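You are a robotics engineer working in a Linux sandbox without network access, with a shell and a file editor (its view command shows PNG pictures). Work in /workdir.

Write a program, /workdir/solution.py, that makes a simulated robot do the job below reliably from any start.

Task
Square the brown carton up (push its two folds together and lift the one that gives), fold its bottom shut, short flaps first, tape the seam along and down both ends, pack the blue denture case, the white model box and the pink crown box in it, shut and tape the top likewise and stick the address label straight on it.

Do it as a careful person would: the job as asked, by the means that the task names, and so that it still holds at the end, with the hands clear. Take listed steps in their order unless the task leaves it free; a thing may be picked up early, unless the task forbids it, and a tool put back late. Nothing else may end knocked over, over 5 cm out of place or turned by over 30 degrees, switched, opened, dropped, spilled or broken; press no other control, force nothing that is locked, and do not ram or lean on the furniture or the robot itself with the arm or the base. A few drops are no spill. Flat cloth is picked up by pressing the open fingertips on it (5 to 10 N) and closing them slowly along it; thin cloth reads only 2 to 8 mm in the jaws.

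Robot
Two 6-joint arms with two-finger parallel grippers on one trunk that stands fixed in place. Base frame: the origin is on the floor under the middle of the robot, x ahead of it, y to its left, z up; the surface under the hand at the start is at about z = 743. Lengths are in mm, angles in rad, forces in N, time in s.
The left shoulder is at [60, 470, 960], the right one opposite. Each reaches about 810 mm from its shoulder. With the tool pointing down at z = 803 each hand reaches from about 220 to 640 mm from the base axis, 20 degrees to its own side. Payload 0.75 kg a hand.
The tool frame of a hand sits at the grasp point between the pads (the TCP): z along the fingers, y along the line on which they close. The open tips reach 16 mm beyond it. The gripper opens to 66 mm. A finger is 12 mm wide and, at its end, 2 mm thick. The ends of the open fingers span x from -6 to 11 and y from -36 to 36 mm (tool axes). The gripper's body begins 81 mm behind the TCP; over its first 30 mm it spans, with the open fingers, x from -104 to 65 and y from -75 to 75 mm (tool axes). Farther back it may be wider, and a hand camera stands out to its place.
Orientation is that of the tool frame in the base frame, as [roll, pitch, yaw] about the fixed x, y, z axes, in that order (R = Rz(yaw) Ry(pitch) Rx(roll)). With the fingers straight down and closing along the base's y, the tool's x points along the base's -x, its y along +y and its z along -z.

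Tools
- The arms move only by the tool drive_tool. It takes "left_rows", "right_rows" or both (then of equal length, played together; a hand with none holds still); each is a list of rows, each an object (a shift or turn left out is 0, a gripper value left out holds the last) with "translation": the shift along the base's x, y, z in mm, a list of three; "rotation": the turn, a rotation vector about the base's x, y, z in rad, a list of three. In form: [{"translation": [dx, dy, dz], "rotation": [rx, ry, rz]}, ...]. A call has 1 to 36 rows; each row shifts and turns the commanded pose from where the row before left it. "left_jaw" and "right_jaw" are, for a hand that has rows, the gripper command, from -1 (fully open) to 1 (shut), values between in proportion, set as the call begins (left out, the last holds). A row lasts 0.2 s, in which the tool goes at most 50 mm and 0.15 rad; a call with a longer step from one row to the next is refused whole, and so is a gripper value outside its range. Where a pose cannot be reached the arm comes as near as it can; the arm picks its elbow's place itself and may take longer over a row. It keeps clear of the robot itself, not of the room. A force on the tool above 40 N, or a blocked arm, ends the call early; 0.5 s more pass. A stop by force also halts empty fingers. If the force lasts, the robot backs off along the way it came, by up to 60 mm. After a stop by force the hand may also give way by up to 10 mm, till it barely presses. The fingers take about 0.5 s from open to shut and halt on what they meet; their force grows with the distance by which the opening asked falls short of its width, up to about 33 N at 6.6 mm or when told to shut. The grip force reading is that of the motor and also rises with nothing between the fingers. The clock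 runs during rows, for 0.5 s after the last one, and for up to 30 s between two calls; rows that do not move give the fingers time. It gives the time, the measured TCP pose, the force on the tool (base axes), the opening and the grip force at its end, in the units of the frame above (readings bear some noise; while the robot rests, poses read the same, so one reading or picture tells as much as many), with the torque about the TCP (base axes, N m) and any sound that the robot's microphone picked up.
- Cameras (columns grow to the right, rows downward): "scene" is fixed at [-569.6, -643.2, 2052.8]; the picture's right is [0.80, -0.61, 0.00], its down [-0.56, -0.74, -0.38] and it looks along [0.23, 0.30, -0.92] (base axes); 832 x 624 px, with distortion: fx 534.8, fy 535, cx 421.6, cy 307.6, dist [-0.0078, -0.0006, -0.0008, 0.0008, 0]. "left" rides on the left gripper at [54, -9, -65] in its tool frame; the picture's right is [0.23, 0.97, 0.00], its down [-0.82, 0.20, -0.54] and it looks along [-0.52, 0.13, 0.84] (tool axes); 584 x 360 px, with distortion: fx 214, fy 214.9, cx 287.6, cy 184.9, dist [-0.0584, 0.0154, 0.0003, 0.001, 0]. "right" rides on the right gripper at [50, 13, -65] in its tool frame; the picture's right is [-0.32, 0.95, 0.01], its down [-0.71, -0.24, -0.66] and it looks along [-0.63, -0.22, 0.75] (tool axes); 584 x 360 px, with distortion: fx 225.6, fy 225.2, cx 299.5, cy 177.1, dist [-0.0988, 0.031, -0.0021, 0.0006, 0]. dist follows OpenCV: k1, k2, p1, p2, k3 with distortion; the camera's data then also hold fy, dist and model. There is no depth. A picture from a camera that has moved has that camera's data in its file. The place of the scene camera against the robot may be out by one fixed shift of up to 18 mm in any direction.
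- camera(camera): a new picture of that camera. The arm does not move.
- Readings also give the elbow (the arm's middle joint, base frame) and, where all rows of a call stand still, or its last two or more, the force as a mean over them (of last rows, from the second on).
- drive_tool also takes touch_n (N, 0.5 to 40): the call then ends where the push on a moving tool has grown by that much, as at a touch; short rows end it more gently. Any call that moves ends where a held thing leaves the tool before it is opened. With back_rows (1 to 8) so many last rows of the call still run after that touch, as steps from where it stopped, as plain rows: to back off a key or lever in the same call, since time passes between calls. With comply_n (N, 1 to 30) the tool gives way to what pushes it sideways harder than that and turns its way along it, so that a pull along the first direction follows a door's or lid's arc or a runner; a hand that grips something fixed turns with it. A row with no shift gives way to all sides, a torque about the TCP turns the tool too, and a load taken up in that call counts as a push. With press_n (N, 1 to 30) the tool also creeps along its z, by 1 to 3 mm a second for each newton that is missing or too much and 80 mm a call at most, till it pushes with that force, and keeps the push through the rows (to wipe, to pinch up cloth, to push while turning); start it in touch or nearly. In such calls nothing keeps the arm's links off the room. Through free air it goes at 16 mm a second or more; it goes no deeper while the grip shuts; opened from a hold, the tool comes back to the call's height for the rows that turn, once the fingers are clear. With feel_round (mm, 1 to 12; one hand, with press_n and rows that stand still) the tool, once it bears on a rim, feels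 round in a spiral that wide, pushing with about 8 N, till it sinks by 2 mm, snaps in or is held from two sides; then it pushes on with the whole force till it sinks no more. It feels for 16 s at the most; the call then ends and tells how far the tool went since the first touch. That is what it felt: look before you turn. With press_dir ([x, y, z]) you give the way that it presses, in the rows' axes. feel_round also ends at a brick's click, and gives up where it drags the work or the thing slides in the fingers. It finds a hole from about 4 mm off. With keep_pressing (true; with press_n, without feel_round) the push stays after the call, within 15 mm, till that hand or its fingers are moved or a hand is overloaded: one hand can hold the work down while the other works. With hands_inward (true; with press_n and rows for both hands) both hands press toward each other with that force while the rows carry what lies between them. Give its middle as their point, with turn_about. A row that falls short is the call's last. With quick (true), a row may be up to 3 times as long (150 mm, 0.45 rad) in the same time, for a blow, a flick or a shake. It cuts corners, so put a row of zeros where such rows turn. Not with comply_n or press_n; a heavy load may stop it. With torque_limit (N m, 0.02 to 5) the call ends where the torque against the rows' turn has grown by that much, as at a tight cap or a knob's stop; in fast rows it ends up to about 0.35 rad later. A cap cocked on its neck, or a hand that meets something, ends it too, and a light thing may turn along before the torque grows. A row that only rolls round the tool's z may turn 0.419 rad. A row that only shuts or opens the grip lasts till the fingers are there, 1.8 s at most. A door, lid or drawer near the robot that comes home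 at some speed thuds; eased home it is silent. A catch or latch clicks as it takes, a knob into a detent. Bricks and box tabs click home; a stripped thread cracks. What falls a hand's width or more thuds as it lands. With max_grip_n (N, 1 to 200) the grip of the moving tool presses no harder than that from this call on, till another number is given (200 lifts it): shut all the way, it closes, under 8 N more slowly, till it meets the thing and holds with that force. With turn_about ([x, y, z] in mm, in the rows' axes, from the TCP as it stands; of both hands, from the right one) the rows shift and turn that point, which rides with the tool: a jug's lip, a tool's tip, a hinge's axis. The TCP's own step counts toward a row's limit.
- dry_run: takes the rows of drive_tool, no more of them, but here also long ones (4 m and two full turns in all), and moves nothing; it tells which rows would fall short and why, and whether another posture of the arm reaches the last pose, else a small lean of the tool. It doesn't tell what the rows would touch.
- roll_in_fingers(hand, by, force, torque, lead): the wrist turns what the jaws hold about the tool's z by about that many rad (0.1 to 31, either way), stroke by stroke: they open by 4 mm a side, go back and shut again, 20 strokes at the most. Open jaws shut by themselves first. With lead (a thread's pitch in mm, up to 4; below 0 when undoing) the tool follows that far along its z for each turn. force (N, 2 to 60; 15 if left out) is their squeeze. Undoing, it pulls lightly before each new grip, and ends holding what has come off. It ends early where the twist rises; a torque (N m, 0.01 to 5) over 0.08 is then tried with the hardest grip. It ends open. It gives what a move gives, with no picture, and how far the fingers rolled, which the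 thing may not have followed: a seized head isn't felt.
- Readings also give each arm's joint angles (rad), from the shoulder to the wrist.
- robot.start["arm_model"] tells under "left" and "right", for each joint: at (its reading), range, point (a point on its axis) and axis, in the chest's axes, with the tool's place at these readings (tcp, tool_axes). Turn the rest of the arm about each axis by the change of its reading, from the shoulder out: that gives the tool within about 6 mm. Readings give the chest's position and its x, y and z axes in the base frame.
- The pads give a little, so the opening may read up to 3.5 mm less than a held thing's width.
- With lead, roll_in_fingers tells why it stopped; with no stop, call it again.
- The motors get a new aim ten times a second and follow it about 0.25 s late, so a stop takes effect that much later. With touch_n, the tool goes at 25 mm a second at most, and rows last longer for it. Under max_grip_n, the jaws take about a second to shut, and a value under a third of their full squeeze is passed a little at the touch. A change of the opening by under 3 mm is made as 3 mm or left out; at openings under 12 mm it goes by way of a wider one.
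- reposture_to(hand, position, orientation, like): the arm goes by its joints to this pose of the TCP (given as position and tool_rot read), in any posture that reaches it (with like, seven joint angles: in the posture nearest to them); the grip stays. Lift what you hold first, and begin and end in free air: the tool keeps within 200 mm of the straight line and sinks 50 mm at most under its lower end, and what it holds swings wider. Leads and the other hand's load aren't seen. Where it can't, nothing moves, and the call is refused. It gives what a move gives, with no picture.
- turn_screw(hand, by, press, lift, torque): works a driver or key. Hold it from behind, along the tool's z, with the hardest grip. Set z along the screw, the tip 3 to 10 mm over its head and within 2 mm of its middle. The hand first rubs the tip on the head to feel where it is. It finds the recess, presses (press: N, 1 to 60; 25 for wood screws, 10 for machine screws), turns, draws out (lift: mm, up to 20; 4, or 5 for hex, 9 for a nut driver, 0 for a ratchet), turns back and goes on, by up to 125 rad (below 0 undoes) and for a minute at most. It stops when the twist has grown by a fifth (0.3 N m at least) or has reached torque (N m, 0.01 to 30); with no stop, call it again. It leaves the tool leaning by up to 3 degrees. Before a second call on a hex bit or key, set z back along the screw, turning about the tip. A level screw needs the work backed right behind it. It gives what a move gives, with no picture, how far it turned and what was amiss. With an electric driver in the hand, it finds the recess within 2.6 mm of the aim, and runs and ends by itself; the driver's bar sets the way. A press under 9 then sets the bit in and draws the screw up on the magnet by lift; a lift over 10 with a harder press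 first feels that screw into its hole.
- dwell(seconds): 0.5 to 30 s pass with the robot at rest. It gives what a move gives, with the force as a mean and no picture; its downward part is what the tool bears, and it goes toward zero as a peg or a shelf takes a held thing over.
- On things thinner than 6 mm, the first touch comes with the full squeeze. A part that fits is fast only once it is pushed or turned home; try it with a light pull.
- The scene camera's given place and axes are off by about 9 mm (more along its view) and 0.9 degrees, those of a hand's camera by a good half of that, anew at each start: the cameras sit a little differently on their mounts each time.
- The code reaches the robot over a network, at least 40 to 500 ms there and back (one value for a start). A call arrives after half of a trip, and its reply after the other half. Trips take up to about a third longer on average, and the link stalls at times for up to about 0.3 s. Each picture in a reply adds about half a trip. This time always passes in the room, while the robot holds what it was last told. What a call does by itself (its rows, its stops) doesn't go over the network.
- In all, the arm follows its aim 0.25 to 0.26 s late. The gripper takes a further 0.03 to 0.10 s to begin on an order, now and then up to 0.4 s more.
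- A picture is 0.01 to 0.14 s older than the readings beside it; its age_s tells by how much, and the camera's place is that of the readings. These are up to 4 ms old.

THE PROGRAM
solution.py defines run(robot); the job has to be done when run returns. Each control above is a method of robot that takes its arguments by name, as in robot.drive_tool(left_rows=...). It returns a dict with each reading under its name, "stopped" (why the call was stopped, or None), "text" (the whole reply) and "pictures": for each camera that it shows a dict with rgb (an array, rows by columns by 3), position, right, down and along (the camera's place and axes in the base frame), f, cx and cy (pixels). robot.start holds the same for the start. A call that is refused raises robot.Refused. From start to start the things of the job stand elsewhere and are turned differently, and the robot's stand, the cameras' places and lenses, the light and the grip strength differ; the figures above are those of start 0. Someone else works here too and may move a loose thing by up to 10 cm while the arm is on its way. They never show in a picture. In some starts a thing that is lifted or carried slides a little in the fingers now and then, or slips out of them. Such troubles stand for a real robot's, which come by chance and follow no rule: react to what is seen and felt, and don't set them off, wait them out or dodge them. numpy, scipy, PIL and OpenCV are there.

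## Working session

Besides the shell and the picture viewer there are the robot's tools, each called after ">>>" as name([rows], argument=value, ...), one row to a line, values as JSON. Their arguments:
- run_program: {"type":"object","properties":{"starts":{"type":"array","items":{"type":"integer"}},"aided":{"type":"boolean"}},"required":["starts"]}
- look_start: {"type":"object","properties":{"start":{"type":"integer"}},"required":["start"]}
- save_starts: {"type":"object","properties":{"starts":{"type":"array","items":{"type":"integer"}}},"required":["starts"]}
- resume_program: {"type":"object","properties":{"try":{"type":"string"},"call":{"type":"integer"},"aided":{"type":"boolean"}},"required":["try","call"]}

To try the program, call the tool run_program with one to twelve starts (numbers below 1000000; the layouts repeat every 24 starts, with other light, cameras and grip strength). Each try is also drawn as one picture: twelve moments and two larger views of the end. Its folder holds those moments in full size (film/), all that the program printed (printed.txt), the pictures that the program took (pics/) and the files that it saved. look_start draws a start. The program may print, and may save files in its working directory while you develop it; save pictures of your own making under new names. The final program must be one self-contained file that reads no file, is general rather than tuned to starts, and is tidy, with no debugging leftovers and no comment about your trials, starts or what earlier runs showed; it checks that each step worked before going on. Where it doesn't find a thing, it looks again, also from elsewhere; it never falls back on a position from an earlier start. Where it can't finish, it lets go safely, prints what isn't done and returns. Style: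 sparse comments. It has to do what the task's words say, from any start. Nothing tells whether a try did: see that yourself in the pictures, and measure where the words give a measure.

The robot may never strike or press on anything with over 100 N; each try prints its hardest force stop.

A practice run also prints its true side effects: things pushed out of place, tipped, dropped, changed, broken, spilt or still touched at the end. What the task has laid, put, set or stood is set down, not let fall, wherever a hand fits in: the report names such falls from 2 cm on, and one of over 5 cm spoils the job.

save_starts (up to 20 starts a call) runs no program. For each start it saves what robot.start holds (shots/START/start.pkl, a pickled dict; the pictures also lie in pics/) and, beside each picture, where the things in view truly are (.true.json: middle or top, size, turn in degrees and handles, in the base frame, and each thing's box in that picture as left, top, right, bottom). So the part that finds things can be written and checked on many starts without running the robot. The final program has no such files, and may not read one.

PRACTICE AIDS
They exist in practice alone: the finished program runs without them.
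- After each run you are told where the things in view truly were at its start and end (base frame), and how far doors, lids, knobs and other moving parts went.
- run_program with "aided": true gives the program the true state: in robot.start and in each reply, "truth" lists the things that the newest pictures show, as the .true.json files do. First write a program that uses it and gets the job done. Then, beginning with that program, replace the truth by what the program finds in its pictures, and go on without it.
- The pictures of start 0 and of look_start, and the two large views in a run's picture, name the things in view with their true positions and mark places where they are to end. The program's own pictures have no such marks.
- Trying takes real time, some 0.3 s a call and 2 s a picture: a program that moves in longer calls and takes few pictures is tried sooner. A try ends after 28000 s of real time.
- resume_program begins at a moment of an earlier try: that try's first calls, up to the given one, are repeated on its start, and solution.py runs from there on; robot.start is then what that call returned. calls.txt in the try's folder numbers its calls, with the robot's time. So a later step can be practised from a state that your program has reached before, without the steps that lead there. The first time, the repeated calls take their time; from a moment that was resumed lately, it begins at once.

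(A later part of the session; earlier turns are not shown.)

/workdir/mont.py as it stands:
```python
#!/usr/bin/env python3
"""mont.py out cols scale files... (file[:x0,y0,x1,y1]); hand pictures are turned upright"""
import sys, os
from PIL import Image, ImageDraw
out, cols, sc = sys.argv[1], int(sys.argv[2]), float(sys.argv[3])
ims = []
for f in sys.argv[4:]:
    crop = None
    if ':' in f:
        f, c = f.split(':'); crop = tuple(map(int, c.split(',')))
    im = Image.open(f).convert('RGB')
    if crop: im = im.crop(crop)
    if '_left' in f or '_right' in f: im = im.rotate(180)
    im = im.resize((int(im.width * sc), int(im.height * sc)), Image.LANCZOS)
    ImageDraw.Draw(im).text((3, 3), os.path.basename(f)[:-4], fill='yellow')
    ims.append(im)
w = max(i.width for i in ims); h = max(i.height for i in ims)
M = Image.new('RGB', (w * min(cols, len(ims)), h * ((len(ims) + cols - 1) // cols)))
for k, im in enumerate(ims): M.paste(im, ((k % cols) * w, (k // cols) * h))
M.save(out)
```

```bash
cd /workdir && cat src/a_geom.py src/b_arm.py
```

```text
import itertools

import cv2
import numpy as np
from scipy import ndimage, sparse
from scipy.optimize import least_squares
from scipy.sparse.csgraph import connected_components
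from scipy.spatial.distance import cdist
from scipy.spatial.transform import Rotation

rad, deg, norm = np.radians, np.degrees, np.linalg.norm


class Failed(Exception):
    """A step did not work out."""


# ---------------------------------------------------------------- geometry

def vec(*v):
    return np.array(v, float)


EX, EY, UP = np.eye(3)


def unit(v):
    v = np.asarray(v, float)
    return v / norm(v, axis=-1, keepdims=True)


def sind(a):
    return np.sin(rad(a))


def cosd(a):
    return np.cos(rad(a))


def wrap(a, period=2 * np.pi):
    return (a + period / 2) % period - period / 2


def rx(a):
    c, s = np.cos(a), np.sin(a)
    return np.array([[1, 0, 0], [0, c, -s], [0, s, c]])


def ry(a):
    c, s = np.cos(a), np.sin(a)
    return np.array([[c, 0, s], [0, 1, 0], [-s, 0, c]])


def rz(a):
    c, s = np.cos(a), np.sin(a)
    return np.array([[c, -s, 0], [s, c, 0], [0, 0, 1]])


def turn(v):
    return cv2.Rodrigues(np.asarray(v, float))[0]


def turn_of(R):
    return Rotation.from_matrix(R).as_rotvec()


def axes(z, y):
    z = unit(z)
    y = unit(np.asarray(y, float) - z * np.dot(y, z))
    return np.column_stack([np.cross(y, z), y, z])


class Pose:
    def __init__(self, p=(0, 0, 0), R=None):
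        self.p = np.array(p, float)
        self.R = np.eye(3) if R is None else R

    def __matmul__(self, other):
        if isinstance(other, Pose):
            return Pose(self.p + self.R @ other.p, self.R @ other.R)
        return np.asarray(other, float) @ self.R.T + self.p

    def inv(self):
        return Pose(-self.R.T @ self.p, self.R.T)

    def shifted(self, d):
        return Pose(self.p + d, self.R)

    def ahead(self, d):
        return self.shifted(self.R[:, 2] * d)

    def toward(self, other, t):
        return Pose(self.p + t * (other.p - self.p), turn(t * turn_of(other.R @ self.R.T)) @ self.R)

    @property
    def yaw(self):
        return np.arctan2(self.R[1, 0], self.R[0, 0])


class Block:
    def __init__(self, pose, size):
        self.pose, self.size = pose, np.array(size, float)

    def distance(self, points):
        d = abs((points - self.pose.p) @ self.pose.R) - self.size / 2
        return norm(np.maximum(d, 0), axis=-1) + np.minimum(d.max(-1), 0)


def clearance(balls, things):
    """The least gap between balls (rows of x, y, z, radius) and blocks or other balls."""
    balls = np.reshape(balls, (-1, 4))
    gaps = [t.distance(balls[:, :3]) if isinstance(t, Block) else (cdist(balls[:, :3], t[:, :3]) - t[:, 3]).min(1)
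            for t in things]
    return min([(g - balls[:, 3]).min() for g in gaps], default=999)


def carried(pose, balls):
    return np.column_stack([pose @ balls[:, :3], balls[:, 3]])


TIP = vec(2.5, 0, 16)


def tip_at(point, R, tip=TIP):
    return Pose(np.asarray(point, float) - R @ tip, R)


# ---------------------------------------------------------------- arms

UPPER, FORE, HAND, KINK = 305.85, 300.0, 199.7, 0.196
Q_MIN = vec(-3.05, -1.81, 0.25, -3.05, -1.83, -3.05)
Q_MAX = vec(3.05, 1.22, 3.1, 3.05, 2.19, 3.05)
FRICTION = rad([0.2, 0.65, 0.48, 0.15, 0.12, 0.3])
STIFFNESS = vec(55, 265, 227, 100, 150, 15) * 1000
OPEN = 66.0
FINGER = vec((2, 2, 11, 5), (1, 4, 0, 8), (-1, 7, -15, 12), (-12, 11, -35, 13), (6, 11, -35, 13), (-20, 13, -55, 14),
             (8, 13, -55, 14))
PALM = vec(*[(-7, y, -86, 21) for y in range(-56, 57, 28)], (0, 0, -115, 26), (0, 0, -148, 42), (0, 0, -200, 33),
           (52, 0, -72, 17), (-95, 0, -115, 29), (-55, 0, -118, 14))


class Arm:
    """One arm. Poses and joints are true ones: the readings plus the calibrated joint offsets."""

    def __init__(self, name, reading):
        self.name = name
        self.side = 1 if name == 'left' else -1
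        self.shoulder = vec(60, 470 * self.side, 960)
        self.signs = vec(-self.side, 1, 1, -self.side, 1, -self.side)
        self.offset = np.zeros(6)
        self.gap, self.load = OPEN, np.zeros((0, 4))
        self.read(reading)
        self.restart()
        self.aim = self.fk(self.q - self.sag(self.q))

    def chain(self, q):
        base = rz(q[0])
        elbow = self.shoulder + (base @ ry(q[1] + KINK))[:, 2] * UPPER
        fore = base @ ry(q[1] + q[2]) @ rz(q[3])
        wrist = elbow + fore[:, 2] * FORE
        R = fore @ ry(q[4]) @ rz(q[5])
        points = np.array([self.shoulder, self.shoulder, elbow, wrist, wrist, wrist])
        hinges = np.array([UP, base[:, 1], base[:, 1], fore[:, 2], fore[:, 1], R[:, 2]])
        return Pose(wrist + R[:, 2] * HAND, R), points, hinges

    def fk(self, q):
        return self.chain(q)[0]

    def ik(self, pose, near=None):
        w = pose.p - pose.R[:, 2] * HAND - self.shoulder
        c = (w @ w - UPPER ** 2 - FORE ** 2) / (2 * UPPER * FORE)
        bend = np.arccos(np.clip(c, -1, 1)) - max(c - 1, 0)
        lean = np.arctan2(np.hypot(w[0], w[1]), w[2]) - np.arctan2(FORE * np.sin(bend), UPPER + FORE * np.cos(bend))
        waist = np.arctan2(w[1], w[0])
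        M = (rz(waist) @ ry(lean + bend)).T @ pose.R
        both = [vec(waist, lean - KINK, bend + KINK, np.arctan2(s * M[1, 2], s * M[0, 2]),
                    s * np.arccos(np.clip(M[2, 2], -1, 1)), np.arctan2(s * M[2, 1], -s * M[2, 0])) for s in (1, -1)]
        if near is None:
            return both
        return min((near + wrap(q - near) for q in both), key=lambda q: norm(q - near))

    def room(self, q):
        """The least distance of a joint from its limit."""
        return min((q - self.offset - Q_MIN).min(), (Q_MAX - q + self.offset).min())

    def balls(self, q, gap=None):
        pose, points, _ = self.chain(q)
        finger = FINGER + vec(0, (self.gap if gap is None else gap) / 2, 0, 0)
        links = np.vstack([np.linspace(points[1], points[2], 5), np.linspace(points[2], points[3], 8)])
        return np.vstack([carried(pose, np.vstack([finger, finger * vec(1, -1, 1, 1), PALM, self.load])),
                          np.column_stack([links, np.full(len(links), 33)])])

    def plan(self, poses, things=(), gap=None):
        """The better way through the poses: its margin (mm) to things, limits and wrist flips, and its postures."""
        found = []
        for q in self.ik(poses[0]):
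            track = [q]
            for pose in poses[1:]:
                track.append(self.ik(pose, track[-1]))
            flips = [abs(b - a)[3] - 2.5 * norm(turn_of(v.R @ u.R.T)) - norm(v.p - u.p) / 150
                     for a, b, u, v in zip(track, track[1:], poses, poses[1:])]
            margin = min(100 * min(map(self.room, track)), 40 - 60 * max(flips, default=0))
            found.append((min(margin, 25) - norm(q - self.goal_q), margin, track))
        _, margin, track = max(found, key=lambda f: f[0])
        if margin > 0 and things:
            margin = min(margin, clearance([self.balls(q, gap) for q in track], things))
        elif margin <= 0:
            margin -= 100
        return margin, track

    def sag(self, q):
        pose, points, hinges = self.chain(q)
        hand = pose.R[:, 2] - 0.12 * pose.R[:, 0]
        fore = hand + hinges[3]
        levers = np.array([hand, fore + 2.4 * unit(points[2] - points[1]), fore, hand, hand, hand])
        return rad(vec(0, 0.42, 0.42, 0.47, 0.2, 0.6)) * (np.cross(UP, levers) * hinges).sum(1)

    def give(self, q, force):
        pose, points, hinges = self.chain(q)
        return np.cross(hinges, pose.p - points) @ force / STIFFNESS

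    def read(self, reading):
        get = lambda key: np.array(reading[f'{self.name}_{key}'], float)
        self.raw = Pose(get('position'), Rotation.from_euler('xyz', get('tool_rot')).as_matrix())
        self.raw_q = np.delete(get('joint angles'), 2) * self.signs
        self.force, self.width = get('wrist_force'), float(get('grip_width'))

    @property
    def q(self):
        return self.raw_q + self.offset

    @property
    def pose(self):
        return self.fk(self.q) @ self.fk(self.raw_q).inv() @ self.raw

    @property
    def tip(self):
        return self.pose @ TIP

    @property
    def goal(self):
        return self.fk(self.goal_q)

    def restart(self):
        self.aim, self.goal_q = self.raw, self.q
        self.way, self.trim, self.push = np.zeros(6), np.zeros(6), np.zeros(3)

    def want(self, q, push):
        """The command that brings the joints to q, with allowance for sag, friction and the wanted push."""
        step = q - self.goal_q
        self.way = np.clip(self.way + (step + self.give(q, push - self.push)) / rad(0.15), -1, 1)
        self.trim *= np.exp(-norm(step[:3]) / 0.6)
        self.goal_q, self.push = q, push
        return np.clip(q - self.offset - self.sag(q) + self.way * FRICTION + self.trim + self.give(q, push), Q_MIN, Q_MAX)

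    def row(self, q, push):
        aim = self.fk(self.want(q, push))
        shift, spin = aim.p - self.aim.p, turn_of(aim.R @ self.aim.R.T)
        part = min(1, 49.5 / max(norm(shift), 1e-9), 0.148 / max(norm(spin), 1e-9))
        self.aim = self.aim.toward(aim, part)
        return {'translation': (shift * part).tolist(), 'rotation': (spin * part).tolist()}

    def correct(self):
        miss = self.goal_q - self.q
        far = abs(miss) > rad(vec(0.07, 0.07, 0.1, 0.15, 0.15, 0.4))
        way = np.where(far, np.sign(miss), self.way)
        self.trim += np.where(far, np.clip(miss, -0.05, 0.05), 0) - 0.15 * (way - self.way) * FRICTION
        self.way = way


class Rig:
    """Moves the two arms."""

    def __init__(self, robot):
        self.robot = robot
        self.left, self.right = self.arms = [Arm(name, robot.start) for name in ('left', 'right')]
        self.stopped = None

    def play(self, tracks, pushes=None, gaps=None, hold=0, **options):
        """Runs the arms along lists of joint positions. Tells whether they got through."""
        pushes, gaps = pushes or {}, gaps or {}
        arms = [a for a in self.arms if a in tracks or a in gaps or a in pushes]
        moving = max([len(t) for t in tracks.values()] + [1])
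        for arm, gap in gaps.items():
            arm.gap = gap
            options[arm.name + '_jaw'] = float(np.clip(1 - 2 * gap / OPEN, -1, 1))
        before = {a: a.push for a in arms}
        for first in range(0, moving + hold, 36):
            for arm in arms:
                track = tracks.get(arm) or [arm.goal_q]
                change = pushes.get(arm, before[arm]) - before[arm]
                options[arm.name + '_rows'] = [
                    arm.row(track[min(i, len(track) - 1)], before[arm] + change * min(1, (i + 1) / min(3, moving + hold)))
                    for i in range(first, min(first + 36, moving + hold))]
            if not self.note(self.robot.drive_tool(**options), arms):
                return False
        return True

    def note(self, reply, moved):
        self.stopped = reply['stopped'] or ('out of reach' if 'out of reach' in reply['text'] else None)
        for arm in self.arms:
            arm.read(reply)
        if self.stopped:
            for arm in moved:
                arm.restart()
        return not self.stopped

    def move(self, ways, step=35, spin=0.11, **options):
        """Takes each arm along straight lines through its poses, in step with the other."""
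        ways = {a: [a.goal] + (w if isinstance(w, list) else [w]) for a, w in ways.items()}
        tracks = {a: [] for a in ways}
        for leg in range(1, max(len(w) for w in ways.values())):
            ends = {a: w[leg - 1:leg + 1] for a, w in ways.items() if leg < len(w)}
            rows = int(np.ceil(max(max(norm(b.p - a.p) / step, norm(turn_of(b.R @ a.R.T)) / spin, 0.5)
                                   for a, b in ends.values())))
            for (arm, (a, b)), i in itertools.product(ends.items(), range(rows)):
                q = arm.ik(a.toward(b, (i + 1) / rows), (tracks[arm] or [arm.goal_q])[-1])
                if arm.room(q) < -0.02:
                    raise Failed(f'the {arm.name} arm does not reach {b.p.round()} {deg(q).round()}')
                tracks[arm].append(q)
        return self.play(tracks, **options)

    def swing(self, goals, gaps=None):
        """Takes each arm by its joints to the given posture."""
        for arm, q in goals.items():
            want = arm.want(q, np.zeros(3))
            aim = arm.fk(want)
            reply = self.robot.reposture_to(hand=arm.name, position=aim.p.tolist(),
                                            orientation=Rotation.from_matrix(aim.R).as_euler('xyz').tolist(),
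                                            like=np.insert(want * arm.signs, 2, 0).tolist())
            arm.aim = aim
            self.note(reply, [arm])
        if gaps:
            self.jaws(gaps)

    def settle(self, *arms, within=1.2, tries=4):
        for _ in range(tries):
            off = [a for a in arms if norm(a.pose.p - a.goal.p) > within
                   or norm(turn_of(a.pose.R @ a.goal.R.T)) > 0.01 * within]
            if not off:
                break
            for arm in off:
                arm.correct()
            self.play({a: [a.goal_q] for a in off})

    def jaws(self, gaps, hold=3, **options):
        return self.play({}, gaps=gaps, hold=hold, **options)
```

```bash
cd /workdir && cat src/z_dev.py exp/h3.py exp/e22.py; cat mk.sh dry.py last.sh
```

```text
import pickle, time, base64, zlib, os
np.set_printoptions(precision=1, suppress=True, linewidth=170)
OFFS = {3: ([-0.42, -0.2, 0.0, -0.45, -1.33, -0.8], [0.1, -0.17, -0.13, -1.88, 1.36, 3.17]),
        0: ([-0.33, -0.18, 0.12, 0.15, -0.05, -1.27], [-1.19, -0.42, 0.68, 2.67, 0.5, 4.0]),
        9: ([-0.04, 0.38, -0.03, 1.55, 0.82, 0.11], [0.86, 0.52, -0.33, -1.09, -0.92, 0.99])}
class Spy:
    def __init__(s, robot, n=0, T=None):
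        s.r = robot; s.start = robot.start; s.Refused = robot.Refused; s.n = n; s.T = T or {}; s.now = {}; s.log = []; s.shots = []
        s.note(robot.start); s.last = robot.start
    def note(s, o):
        if o.get('truth') is not None:
            s.now = {t['name']: t for t in o['truth']}; s.T.update(s.now)
    def __getattr__(s, name):
        if name.startswith('__'): raise AttributeError(name)
        def f(**kw):
            s.n += 1
            o = getattr(s.r, name)(**kw); s.note(o)
            if name in ('drive_tool', 'reposture_to'):
                s.last = o
                extra = [l for l in o['text'].split('\n') if not l.startswith(('left_', 'right_', 'left joints', 'right joints', 'chest', 'time', 'stops so far'))]
                if extra: print('   #%d' % s.n, ' | '.join(extra)[:260])
            return o
        return f
    def state(s):
        out = []
        for n, t in s.now.items():
            if 'carton' in n and 'leaflet' not in n and 'inside' not in n and t.get('size', [0])[0] < 250:
                n = ''.join('k' if w == 'back' else w[0] for w in n.split()[2:] if w != 'flap') or 'C'
                out.append('%s=%d' % (n, t['now']) if 'now' in t else '%s=%s y%d t%d' % (n, [int(v) for v in t['centre']], t['yaw'], t['tilt']))
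        return ' '.join(sorted(out))
def show(rig, tag='', *arms):
    print('#%d' % rig.robot.n, tag, *['%s tip%s err%s F%s w%.1f' % (a.name[0], a.tip, a.pose.p - a.goal.p, a.force.round(), a.width) for a in arms], '|', rig.robot.state())
def snap(rig, *cams):
    for c in cams: rig.robot.camera(camera=c)
def setup(robot,s=3,C=None):
    global rig,L,R,spy
    spy=Spy(robot); rig=Rig(spy); L,R=rig.arms
    for a,o in zip(rig.arms,OFFS[s]): a.offset=rad(o); a.goal_q=a.q
RL=lambda t:axes([sind(t),0,-cosd(t)],[-1,0,0]); RR=lambda t:axes([-sind(t),0,-cosd(t)],[-1,0,0])
eL=vec(2.5,-2,16); eR=vec(2.5,2,16)
C=Pose((384,-32,741),rz(rad(-72)))
PL=lambda x,z,t=12: C@tip_at((x,0,z+1.1),RL(t),eL)
PR=lambda x,z,t=12: C@tip_at((x,0,z+2.4),RR(t),eR)
ang=lambda: spy.T['brown carton left wall']['now']
def st(tag=''): print(spy.n,tag,(C.inv()@L.tip).round(),(C.inv()@R.tip).round(),(C.R.T@R.force).round(),' '.join(w for w in spy.state().split() if not w.endswith('=0') and w[:2] not in('kw','rw')))
def save(name):
    pickle.dump(([{k:(('P',v.p,v.R) if isinstance(v,Pose) else v) for k,v in a.__dict__.items()} for a in rig.arms],spy.n,spy.T),open(name+'.pkl','wb')); print('saved',name,'at call',spy.n)
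def load(path):
    arms,spy.n,spy.T=pickle.load(open('/workdir/runs/'+path+'.pkl','rb'))
    for a,d in zip(rig.arms,arms): a.__dict__.update({k:(Pose(*v[1:]) if isinstance(v,tuple) else v) for k,v in d.items()})
AL=lambda t:axes([sind(t),0,-cosd(t)],[0,1,0]); AR=lambda t:axes([-sind(t),0,-cosd(t)],[0,-1,0])
LEAD=vec(-2,0,16)
QL=lambda x,z,t=20,y=0: C@tip_at((x,y,z+1.1),AL(t),LEAD)
QR=lambda x,z,t=20,y=0: C@tip_at((x,y,z+2.2),AR(t),LEAD)
def refit():
    global C
    t=spy.T['brown carton']; C=Pose((*t['centre'][:2],741),rz(rad(t['yaw'])))
Z0={}
def free(): return {L:0*UP,R:0*UP}
def pop():
    rig.swing({L:L.ik(QL(-110,120))[0],R:R.ik(QR(250,120))[0]},gaps={L:30,R:30})
    snap(rig,'left')
    for zr in (7.6,8.6,6.6,9.6):
        refit()
        rig.move({L:QL(-108,15),R:QR(248,20)},pushes=free(),hold=2)
        rig.move({L:QL(-106,2.5),R:QR(246,zr)},step=5);rig.settle(L,R,within=.6,tries=3)
        rig.move({L:QL(-99,2.5),R:QR(239,zr)},step=2)
        rig.play({},pushes={L:C.R[:,0]*17-UP*2,R:-C.R[:,0]*15},hold=3)
        rig.move({R:QR(239,zr+20)},step=5); st('lift')
        if ang()>4: return
        rig.move({R:QR(239,zr+1)},step=5)
        rig.play({},pushes=free(),hold=3)
    raise Failed('pop')
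TZ=741
def boxpose():
    T=spy.T; g=lambda n:vec(*T['brown carton '+n]['centre'])
    l,r,b=g('left wall'),g('right wall'),g('back wall'); c=(l+r)/2; x=unit(r-l)
    z=-vec(*T['brown carton left wall']['axis']); z=unit(np.cross(x,c-b))
    return Pose(c,np.column_stack([x,np.cross(z,x),z]))
def clamp(B,side,c,s,al,out=0,xs=1):
    s=B.R@s; n=B.R[:,0]*side
    z=-(n*cosd(al)+s*sind(al)); x=(-s*cosd(al)+n*sind(al))*xs
    return tip_at(B@(vec(side*(104+out+5*abs(sind(al))),0,0)+c),axes(z,np.cross(z,x)),vec(3,0,16))
def roll(B0,Phi,to,c,s,al0,low,xs=(1,1),F=7):
    H=lambda B,al,out=0:{L:clamp(B,-1,c,s,al,out,xs[0]),R:clamp(B,1,c,s,al,out,xs[1])}
    up0=(B0.R@s)[2]
    way=[]
    for t,lift in [(0,15)]+[(t,20) for t in np.linspace(0,1,int(abs(Phi)/15)+1)[1:]]+[(1,0)]:
        Rb=B0.R@rx(rad(Phi*t)); p=B0.p+t*(vec(*to,0)-B0.p)
        p[2]=TZ+1.5+lift-min((Rb@vec(0,y,z))[2] for y in(-74,74) for z in(low,115.5))
        way.append(H(Pose(p,Rb),al0*np.clip((Rb@s)[2]/up0,-1,1)))
    rig.swing({a:a.plan([p.shifted(UP*110),p]+[w[a] for w in way])[1][0] for a,p in H(B0,al0,25).items()},gaps={L:60,R:60})
    rig.move(H(B0,al0,15)); rig.move(H(B0,al0),step=5)
    rig.play({},pushes={L:B0.R[:,0]*F,R:-B0.R[:,0]*F},hold=3); st('clamp');qerr()
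    for ws in (way[:2],way[2:5],way[5:-1]):
        rig.move({a:[w[a] for w in ws] for a in (L,R)},step=15); st('r')
    rig.move(way[-1],step=6); st('down')
    B1=Pose(p,Rb); al=al0*np.clip((Rb@s)[2]/up0,-1,1)
    rig.play({},pushes=free(),hold=2)
    rig.move({a:[p,p.shifted(UP*150)] for a,p in H(B1,al,25).items()}); st('free')
    return B1
def lookat(arm,p,target):
    z=unit(vec(*target)-p); side=unit(np.cross(UP,z))
    Rl=axes(z,side)@ry(rad(20)); rig.swing({arm:arm.plan([Pose(p,Rl)])[1][0]},gaps={arm:66}); snap(rig,arm.name)
def stand():
    B=boxpose(); x=B.R[:,0]*(1 if B.R[1,0]<0 else -1)
    return Pose(B.p+UP*45.5,rz(np.arctan2(x[1],x[0])))

def qerr(): print('qerr',*[deg(a.q-a.goal_q).round() for a in rig.arms])
def stand():
    T=spy.T; g=lambda n:vec(*T['brown carton '+n]['centre'])
    l,r=g('left wall'),g('right wall'); x=r-l
    return Pose((l+r)/2+UP*45.5,rz(np.arctan2(x[1],x[0])))
def fl(S,side,psi,r=45,t=25,off=0,half=100,y=0):
    p=vec(side*(half-r*sind(psi)+(9+off)*cosd(psi)),y*side,r*cosd(psi)+(9+off)*sind(psi)+1.5)
    return S@tip_at(p,(AL if side<0 else AR)(t),vec(3,0,12))
def both(f): return {L:f(-1),R:f(1)}
def sf(tag): print(spy.n,tag,(C.R.T@L.force).round()[::2],(C.R.T@R.force).round()[::2],(R.pose.p-R.goal.p).round(),' '.join(w for w in spy.state().split() if not w.endswith('=0') and w[:2] not in('kw','rw')))
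def fl(S,side,psi,r=48,off=0,half=100,skew=0,tmin=30):
    t=np.clip(108-psi*1.0,tmin,82)
    corner=vec(3+5*np.clip((t+psi-90)/4,-1,1),0,16)
    p=vec(side*(-r*sind(psi)+(4+off)*cosd(psi)),0,r*cosd(psi)+(4+off)*sind(psi)+1.5)
    return S@Pose((side*half,0,0),rz(rad(skew)))@tip_at(p,(AL if side<0 else AR)(t),corner)
def lf(S,side,psi,r=50,off=0,t=42):
    corner=vec(3+5*np.clip((t+psi-90)/4,-1,1),0,16)
    p=vec(side*(70-r*sind(psi)+(4+off)*cosd(psi)),0,r*cosd(psi)+(4+off)*sind(psi)+1.5)
    return S@Pose(R=rz(rad(-90)))@tip_at(p,(AL if side<0 else AR)(t),corner)
def pinch(S,e,s,psi,t=50,x=60,r=42,back=0):
    f=vec(0,-s*sind(psi),cosd(psi)); z=-(e*EX*sind(t)+f*cosd(t)); xx=e*EX*cosd(t)-f*sind(t)
    return (S@tip_at(vec(e*x,s*72,0)+r*f,axes(z,np.cross(z,xx)))).ahead(-back)
def strad(S,e,s,phi,y,z,t=50,x=55,back=0):
    f=vec(0,-s*sind(phi),cosd(phi)); zz=-(e*EX*sind(t)+f*cosd(t)); xx=e*EX*cosd(t)-f*sind(t)
    return (S@tip_at(vec(e*x,s*y,z),axes(zz,np.cross(zz,xx)))).ahead(-back)
def gunhold(beta=10,u=-190,w=-3,k=-1):
    z=vec(sind(beta),0,-cosd(beta)); x=k*vec(cosd(beta),0,sind(beta))
    return Pose((u,36,w),axes(z,np.cross(z,x)))
GH=gunhold()
def guntruth():
    t=spy.T['red tape gun']; return Pose(t['centre'],rz(rad(t['yaw'])))@Pose((143,-53,0))
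def gunat(S,x,z,psi,y=0):
    u=vec(sind(psi),0,-cosd(psi)); return S@Pose((x,y,z),np.column_stack([u,np.cross(EY,u),EY]))
def gs(tag,S):
    g=R.pose@GH.inv(); t=spy.T['red tape gun']
    print(spy.n,tag,(S.inv()@g.p).round(),'F',(S.R.T@R.force).round(),'w',R.width,'slip',(g.inv()@vec(*t['centre'])-vec(-143,53,0)).round(),(g.inv()@vec(*t['handles'][0])-vec(-236,36,0)).round(),[(n,t.get('centre'),t.get('size')) for n,t in spy.now.items() if 'tape' in n and 'gun' not in n])
def takegun(G=Pose((449,-366,770),rz(rad(13)))@Pose((143,-53,0))):
    P=G@GH
    rig.swing({R:R.plan([P.shifted(UP*90),P])[1][0]},gaps={R:46})
    rig.move({R:P.shifted(UP*30)}); rig.settle(R); rig.move({R:P},step=10); rig.settle(R); snap(rig,'right')
    rig.jaws({R:0},hold=4); gs('grip',G)
    rig.move({R:P.shifted(UP*120)},step=15,pushes={R:UP*3},hold=2); gs('lift',G)
def takegun(G=Pose((449,-366,770),rz(rad(13)))@Pose((143,-53,0)),tilt=18):
    global GH
    GH=gunhold(5,-236,-2); P=G@GH
    rig.swing({R:R.plan([P.shifted(UP*90),P])[1][0]},gaps={R:46})
    rig.move({R:P.shifted(UP*30)}); rig.settle(R); rig.move({R:P},step=10); rig.settle(R); snap(rig,'right')
    rig.jaws({R:0},hold=4); gs('grip',G)
    for a in (20,45,70):
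        rig.move({R:G@Pose((-236+a*1.5,36,240*sind(a)),gunhold(5+(tilt-5)*a/70).R)},step=20,pushes={R:UP*3}); gb(a)
    rig.move({R:R.goal.shifted(UP*60)},step=15,pushes={R:UP*4.5},hold=3); gb('hang'); snap(rig,'right')
def gb(tag):
    t=spy.T['red tape gun']; c=R.pose.inv()@vec(*t['centre']); h=R.pose.inv()@vec(*t['handles'][0])
    b=deg(np.arctan2(c[2]-h[2],h[0]-c[0])); print(spy.n,tag,'beta %.0f'%b,'c',c.round(),'h',h.round(),'F',R.force.round(),'w',R.width,t['tilt']); return b
def gunfit():
    global GH
    t=spy.T['red tape gun']; c=R.pose.inv()@vec(*t['centre']); h=R.pose.inv()@vec(*t['handles'][0])
    g=gunhold(deg(np.arctan2(c[2]-h[2],h[0]-c[0]))); GH=Pose(vec(-236,36,0)-g.R@h,g.R)
def sp(S,e,s,psi,r=45,off=0,t=40,x=0,gap=14,az=0):
    y=72-r*sind(psi)+(2+off)*cosd(psi)+(gap/2+2)*min(1,2.5*cosd(psi)); z=r*cosd(psi)+(2+off)*sind(psi)
    return S@tip_at(vec(e*x,s*y,z),rz(rad(-e*az))@(AL if e<0 else AR)(t),vec(8,0,16))
def shut(S):
    ys={-1:7,1:53}
    F=lambda psi,off=0,tmin=30:both(lambda e:fl(S@Pose((0,ys[e],0)),e,psi,off=off,tmin=tmin if e<0 else 45))
    n=lambda psi,f:both(lambda e:S.R@vec(-e*cosd(psi),0,-sind(psi))*f)
    P=lambda phi,back=0:strad(S,1,1,phi,72-2*sind(phi),2*cosd(phi),t=45,x=56,back=back)
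    N=lambda psi,off=0,up=0:sp(S,-1,-1,psi,r=57-psi/9,off=off,x=25,t=28).shifted(UP*up)
    K=lambda psi,off=0,up=0:sp(S,1,1,psi,r=57-psi/9,off=off,x=25,t=28,az=50).shifted(UP*up)
    later={L:[N(0,20,60),N(0),N(90)],R:[P(0),P(25),P(50)]}
    rig.swing({a:a.plan([F(0,25)[a].shifted(UP*70)]+[F(p)[a] for p in range(0,91,15)]+later[a])[1][0] for a in (L,R)},gaps={L:36,R:66})
    rig.move(F(0,20)); rig.settle(L,R); rig.move(F(0),step=6); sf('touch')
    for psi in (25,50,70,95):
        rig.move(F(psi),step=6,spin=.08,pushes=n(psi,3))
    sf('short')
    rig.move({R:P(0)},step=8,gaps={R:20},pushes={R:-UP*3}); rig.jaws({R:0}); sf('pinch')
    rig.move({R:P(25)},spin=.07); sf(25); rig.move({R:P(50)},spin=.07); sf(50)
    rig.move({L:[L.goal.shifted(UP*90),N(0,20,50)]},gaps={L:14},pushes={L:0*UP}); rig.move({L:N(0,15)}); sf('by')
    for psi in (30,60,90):
        rig.move({L:N(psi)},step=7,pushes={L:S.R@vec(0,cosd(psi),-sind(psi))*(3 if psi<90 else 8)}); sf(psi)
    rig.jaws({R:16},hold=2); rig.move({R:[P(50,70),K(20,20,60)]},pushes={R:0*UP}); sf('out')
    rig.move({R:K(20,15)})
    for psi in (40,65,90):
        rig.move({R:K(psi)},step=7,pushes={R:S.R@vec(0,-cosd(psi),-sind(psi))*(3 if psi<90 else 6)}); sf(psi)

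def sf(tag): print(spy.n,tag,*[(C.R.T@(a.pose.p-a.goal.p)).round() for a in (L,R)],' '.join(w for w in spy.state().split() if not w.endswith('=0') and w[:2] not in('kw','rw')))
def shove(a,pose,n,f,most=9):
    rig.move({a:pose},step=7,pushes={a:n*f})
    for _ in range(3):
        lag=(a.goal.p-a.pose.p)@n
        if abs(lag)<3: break
        soft=(a.fk(a.goal_q+a.give(a.goal_q,n)).p-a.goal.p)@n
        f=np.clip(f+.8*lag/soft,0,most); rig.play({},pushes={a:n*f},hold=1)
    return f
def shut(S):
    ys={-1:5,1:53}
    F=lambda psi,off=0,tmin=30:both(lambda e:fl(S@Pose((0,ys[e],0)),e,psi,off=off,tmin=tmin if e<0 else 45))
    n=lambda psi,f:both(lambda e:S.R@vec(-e*cosd(psi),0,-sind(psi))*f)
    S0=S
    P=lambda phi,back=0:strad(S0,1,1,phi,72-2*sind(phi),2*cosd(phi),t=45,x=56,back=back)
    N=lambda psi,off=0,up=0:sp(S,-1,-1,psi,r=57-psi/9,off=off,x=25,t=28).shifted(UP*up)
    K=lambda psi,off=0,up=0:sp(S,1,1,psi,r=57-psi/9,off=off,x=25,t=28,az=50).shifted(UP*up)
    later={L:[N(0,20,60),N(0),N(90)],R:[P(0),P(25),P(50)]}
    rig.swing({a:a.plan([F(0,25)[a].shifted(UP*70)]+[F(p)[a] for p in range(0,91,15)]+later[a])[1][0] for a in (L,R)},gaps={L:36,R:66})
    rig.move(F(0,20)); rig.settle(L,R); rig.move(F(0),step=6); sf('touch')
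    for psi in (25,50,70,95):
        rig.move(F(psi),step=6,spin=.08,pushes=n(psi,3))
    sf('short')
    rig.move({R:P(0)},step=8,gaps={R:20,L:12},pushes={R:-UP*3}); rig.jaws({R:0}); sf('pinch')
    rig.move({R:P(35)},spin=.07); sf(35)
    rig.move({L:[L.goal.shifted(UP*90),N(0,20,50)],R:P(50)},gaps={L:14},pushes={L:0*UP}); S=stand(); rig.move({L:N(0,15)}); sf('by')
    f=3.5
    for psi in (25,50,72):
        f=shove(L,N(psi),S.R@vec(0,cosd(psi),-sind(psi)),f); sf((psi,round(f,1)))
    rig.move({L:N(90)},step=7,pushes={L:-UP*9}); sf(90)
    rig.jaws({R:16},hold=2); rig.move({R:[P(50,70),K(20,20,60)]},pushes={R:0*UP}); sf('out'); S=stand()
    rig.move({R:K(20,15)}); f=3.5
    for psi in (35,55,75):
        f=shove(R,K(psi),S.R@vec(0,-cosd(psi),-sind(psi)),f); sf((psi,round(f,1)))
    rig.move({R:K(90)},step=7,pushes={R:-UP*9}); sf(90)
def shove2(poses,ns,f,most=10):
    rig.move(poses,step=7,pushes={a:ns[a]*f for a in ns})
    for _ in range(3):
        lag=sum((a.goal.p-a.pose.p)@ns[a] for a in ns)
        if abs(lag)<6: break
        soft=sum((a.fk(a.goal_q+a.give(a.goal_q,n)).p-a.goal.p)@n for a,n in ns.items())
        f=float(np.clip(f+.8*lag/soft,0,most)); rig.play({},pushes={a:ns[a]*f for a in ns},hold=1)
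    return f
def longs(k=1):
    S=stand()
    P=lambda phi,back=0,dy=0:both(lambda e:strad(S,e,k*e,phi,72-dy-2*sind(phi),2*cosd(phi),t=50,x=58,back=back))
    N=lambda psi,off=0,up=0:both(lambda e:sp(S,e,k*e,psi,r=57-psi/9,off=off,x=18,t=40,az=45 if e>0 else 0).shifted(UP*up))
    rig.swing({a:a.plan([P(0)[a].shifted(UP*100),P(0)[a],P(20)[a],P(40)[a],P(62)[a]])[1][0] for a in (L,R)},gaps={L:30,R:30})
    rig.move({a:p.shifted(UP*80) for a,p in P(0,8,3).items()}); rig.settle(L,R); rig.move({a:p.shifted(UP*24) for a,p in P(0,10,3).items()},step=12); sf('in')
    rig.move(P(0,0,3),step=8,pushes={L:-UP*3,R:-UP*3}); sf('down')
    rig.move(P(0),gaps={L:0,R:0},hold=3); sf('pinch')
    for phi in (30,62):
        rig.move(P(phi),spin=.07); sf(phi)
    rig.jaws({L:22,R:22},hold=2); rig.move({a:[P(45,15)[a],P(35,75)[a]] for a in (L,R)},pushes=free()); sf('out'); S=stand()
    rig.swing({a:a.plan([N(25,20,50)[a],N(25)[a],N(90)[a]])[1][0] for a in (L,R)},gaps={L:14,R:14})
    rig.move(N(25,15)); sf('by'); f=4
    for psi in (40,60,80,90):
        f=shove2(N(psi),both(lambda e:S.R@vec(0,-k*e*cosd(psi),-sind(psi))),f+.7); sf((psi,round(f,1)))
    rig.move({a:N(60) [a].shifted(UP*70) for a in (L,R)},pushes=free(),step=15,hold=2); sf('off')
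def longs():
    S=stand()
    P=lambda phi,back=0,dy=0,r=4:both(lambda e:strad(S,e,e,phi,72-dy-r*sind(phi),r*cosd(phi),t=47,x=66,back=back))
    N=lambda psi,off=0,up=0:both(lambda e:sp(S,e,-e,psi,r=55-psi/7,off=off,x=20,t=40,az=10 if e>0 else 0).shifted(UP*up))
    rig.swing({a:a.plan([P(0)[a].shifted(UP*100),P(0)[a],P(20)[a],P(48)[a]])[1][0] for a in (L,R)},gaps={L:30,R:30})
    rig.move({a:p.shifted(UP*80) for a,p in P(0,6,3).items()}); rig.settle(L,R); rig.move({a:p.shifted(UP*18) for a,p in P(0,7,3).items()},step=12)
    rig.move(P(0,0,3),step=8,pushes={L:-UP*4,R:-UP*4}); sf('down')
    rig.move(P(0),gaps={L:0,R:0},hold=3)
    for phi in (30,48):
        rig.move(P(phi),spin=.07); sf(phi)
    rig.move(P(22),pushes=free()); sf('back')
    rig.jaws({L:20,R:20},hold=2); rig.move(P(22,10,0,100),step=20); sf('out'); S=stand()
    rig.swing({a:a.plan([N(20,25,60)[a],N(25)[a],N(90)[a]])[1][0] for a in (L,R)},gaps={L:14,R:14}); save('a')
    rig.move(N(20,15)); sf('by'); f=4
    for psi in (35,55,75,88):
        f=shove2(N(psi),both(lambda e:S.R@vec(0,e*cosd(psi),-sind(psi))),f+.7); sf((psi,round(f,1)))
    rig.move({a:N(60) [a].shifted(UP*70) for a in (L,R)},pushes=free(),step=15,hold=2); sf('off')
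def run(robot):
    setup(robot); load('026_start3/a')
    longs(); S=stand(); print(S.p,deg(S.yaw))
    rig.jaws({L:66,R:66}); snap(rig,'left'); save('b')
#!/bin/sh
cd /workdir; cat src/a_geom.py src/b_arm.py src/z_dev.py exp/h3.py exp/$1.py > solution.py; python3 -m py_compile solution.py
"""kinematic dry run of solution.py (experiments)"""
import pickle,runpy,sys,os,numpy as np
os.chdir('/tmp')
g={}; exec(compile(open('/workdir/solution.py').read(),'solution.py','exec'),g)
class Fake:
    Refused=Exception
    start=pickle.load(open('/workdir/shots/3/start.pkl','rb'))
    def camera(s,**k): return {}
    def dwell(s,**k): return {}
def play(self,tracks,pushes=None,gaps=None,hold=0,**o):
    n=max([len(t) for t in tracks.values()]+[0]); at=lambda a,i:(tracks.get(a) or [a.goal_q])[min(i,len(tracks.get(a) or [0])-1)]
    for a,v in (gaps or {}).items(): a.gap=v
    cl=[g['clearance'](self.left.balls(at(self.left,i)),[self.right.balls(at(self.right,i))]) for i in range(n)]
    if cl and min(cl)<12: print('    arms %.0f at %d/%d'%(min(cl),np.argmin(cl),n),[f.lineno for f in __import__('traceback').extract_stack()[1:-1]])
    for a,t in tracks.items():
        r=[a.room(q) for q in t]; i=int(np.argmin(r)); j=abs(np.diff([a.goal_q]+t,axis=0)).max()
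        if r[i]<.12 or j>.3 or '-v' in sys.argv: print('   ',a.name,'room %.2f jump %.2f'%(r[i],j),np.degrees(t[i]).round(),'end',np.degrees(t[-1]).round())
        a.goal_q=t[-1]; a.raw_q=t[-1]-a.offset; a.raw=a.fk(a.raw_q)
    return True
g['Rig'].play=play
g['Rig'].swing=lambda s,goals,gaps=None:play(s,{a:list(np.linspace(a.goal_q,q,40)) for a,q in goals.items()},gaps=gaps)
if '-s' not in sys.argv: g['st']=lambda *a:None
g['gs']=g['sf']=lambda *a:None; g['gb']=lambda *a:90
g['run'](Fake())
#!/bin/sh
# last.sh n cols scale [film frames]: montage of the newest run's last n pictures
cd /workdir; D=$(ls -d runs/*/ | tail -1); n=$1; c=$2; s=$3; shift 3
./mont.py v/a.png $c $s $(ls $D/pics/*.png | tail -$n) $(for f in "$@"; do ls $D/film/$f*; done)
```

>>> resume_program(try="026_start3", call=77, aided=true)

```text
start 3: the program ran to its end; ended at 203 s after 31 calls; force stops 0; side effects: none; picture: runs/042_start3/film.png
truly, at the start (base frame, mm): brown carton middle [384.0, -32.0, 743.0], turned -72.0 degrees; blue denture case middle [373.0, 136.0, 761.0], turned 132.0 degrees; brown carton inside top [347.0, -44.0, 815.0], turned -72.0 degrees; white model box middle [559.0, 181.0, 765.0], turned -59.0 degrees; pink crown box middle [458.0, 172.0, 754.0], turned 147.0 degrees; address label middle [696.0, 163.0, 816.0], turned -87.0 degrees; brown carton back bottom flap middle [351.0, -190.0, 752.0], turned to 0.0 degrees (shut 90.0, open 0.0); brown carton front bottom flap middle [307.0, -57.0, 743.0], turned to 0.0 degrees (shut 90.0, open 0.0); brown carton left bottom flap middle [301.0, -28.0, 749.0], turned to 0.0 degrees (shut 90.0, open 0.0); brown carton back wall middle [428.0, -164.0, 752.0], turned to 178.0 degrees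 (shut 90.0, open 0.0); brown carton left wall middle [375.0, -3.0, 749.0], turned to 2.0 degrees (shut 90.0, open 0.0); brown carton right bottom flap middle [365.0, -217.0, 745.0], turned to -0.0 degrees (shut 90.0, open 0.0); brown carton left top flap middle [448.0, 21.0, 749.0], turned to 0.0 degrees (shut 90.0, open 0.0); brown carton right wall middle [438.0, -193.0, 745.0], turned to 2.0 degrees (shut 90.0, open 0.0); brown carton back top flap middle [506.0, -139.0, 752.0], turned to 0.0 degrees (shut 90.0, open 0.0); brown carton front top flap middle [461.0, -6.0, 743.0], turned to 0.0 degrees (shut 90.0, open 0.0)
truly, at the end (base frame, mm): brown carton middle [348.0, -64.0, 858.0], turned -61.0 degrees; brown carton inside top [411.0, -29.0, 897.0], turned -61.0 degrees; white model box middle [559.0, 181.0, 765.0], turned -59.0 degrees; address label middle [696.0, 163.0, 816.0], turned -87.0 degrees; brown carton front bottom flap middle [370.0, -52.0, 929.0], turned to 44.6 degrees (shut 90.0, open 0.0); brown carton back bottom flap middle [452.0, -7.0, 929.0], turned to 44.6 degrees (shut 90.0, open 0.0); brown carton left bottom flap middle [379.0, 29.0, 902.0], turned to 86.2 degrees (shut 90.0, open 0.0); brown carton right bottom flap middle [443.0, -87.0, 902.0], turned to 86.2 degrees (shut 90.0, open 0.0); brown carton back wall middle [474.0, 5.0, 858.0], turned to 90.1 degrees (shut 90.0, open 0.0); brown carton right wall middle [460.0, -118.0, 858.0], turned to 89.9 degrees (shut 90.0, open 0.0); brown carton front top flap middle [349.0, -63.0, 776.0], turned to 1.3 degrees (shut 90.0, open 0.0); brown carton right top flap middle [460.0, -118.0, 780.0], turned to 0.2 degrees (shut 90.0, open 0.0); red tape gun middle [450.0, -368.0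, 770.0], turned 13.0 degrees; carton leaflet middle [752.0, -158.0, 874.0], turned -92.0 degrees; label feeder middle [722.0, 164.0, 779.0], turned -87.0 degrees
truly, parts that move: brown carton back bottom flap turns from 90 (shut) to 0 (open) degrees: 0 at the start, -1.4 to 87 on the way, 44.6 at the end; brown carton front bottom flap turns from 90 (shut) to 0 (open) degrees: 0 at the start, -1.5 to 88.4 on the way, 44.6 at the end; brown carton left bottom flap turns from 90 (shut) to 0 (open) degrees: 0 at the start, 0 to 89.5 on the way, 86.2 at the end; brown carton back wall turns from 90 (shut) to 0 (open) degrees: 178 at the start, 88.5 to 178 on the way, 90.1 at the end; brown carton left wall turns from 90 (shut) to 0 (open) degrees: 2 at the start, 2 to 91.5 on the way, 89.9 at the end; brown carton right bottom flap turns from 90 (shut) to 0 (open) degrees: -0 at the start, -0 to 92.2 on the way, 86.2 at the end; brown carton left top flap turns from 90 (shut) to 0 (open) degrees: 0 at the start, 0 to 0 on the way, -0 at the end; brown carton right wall turns from 90 (shut) to 0 (open) degrees: 2 at the start, 2 to 91.5 on the way, 89.9 at the end
84 down [-0.  2.  1.] [ 0. -1.  0.] C=[346, -86, 858] y-66 t90 fb=-1 kb=-1 kt=1 lb=86 lw=87 rb=91
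86 30 [1. 1. 1.] [-3. -2.  1.] C=[346, -86, 858] y-68 t90 fb=25 kb=22 lb=85 lw=91 rb=90
87 48 [1. 3. 1.] [-3. -2.  2.] C=[347, -86, 858] y-67 t90 fb=45 kb=44 lb=88 lw=91 rb=92
88 back [1. 3. 1.] [-3. -1.  2.] C=[348, -86, 858] y-67 t90 fb=22 kb=23 kt=1 lb=84 lw=90 rb=86
90 out [-0. -0. -1.] [ 0. -1. -1.] C=[341, -56, 858] y-71 t90 fb=16 kb=16 lb=79 lw=89 rb=79
saved a at call 93
94 by [0. 0. 2.] [-1. -1.  0.] C=[341, -56, 858] y-71 t90 fb=16 kb=16 lb=79 lw=89 rb=79
98 (35, 10.0) [-6. 16.  7.] [4. 2. 7.] C=[352, -59, 858] y-64 t90 fb=21 ft=-2 kb=21 kt=1 lb=81 lw=89 rb=81
100 (55, 10.0) [ 1. -4.  1.] [4. 6. 5.] C=[347, -65, 858] y-63 t90 fb=53 ft=1 kb=56 kt=-2 lb=87 lw=89 rb=87
104 (75, 3.9) [ 3. -8.  0.] [3. 4. 2.] C=[345, -66, 858] y-62 t90 fb=76 ft=3 kb=77 lb=88 lw=90 rb=88
105 (88, 4.6) [ 1. -2.  3.] [2. 2. 2.] C=[346, -65, 858] y-62 t90 fb=88 ft=1 kb=85 lb=89 lw=90 rb=89
106 off [-1. -1. -1.] [ 1. -0. -0.] C=[348, -64, 858] y-61 t90 fb=44 ft=1 kb=44 lb=86 lw=89 rb=86
[411.  -29.  903.5] -61.16449915225692
saved b at call 108
```

```bash
cd /workdir; ls runs/042_start3/film runs/042_start3/pics | head -40; ./last.sh 1 1 1.5
```

```text
runs/042_start3/film:
00_155s.png
01_163s.png
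02_163s.png
03_172s.png
04_172s.png
05_182s.png
06_182s.png
07_193s.png
08_193s.png
09_203s.png
10_203s.png
11_203s.png

runs/042_start3/pics:
104_left.json
104_left.png
139_left.json
139_left.png
```

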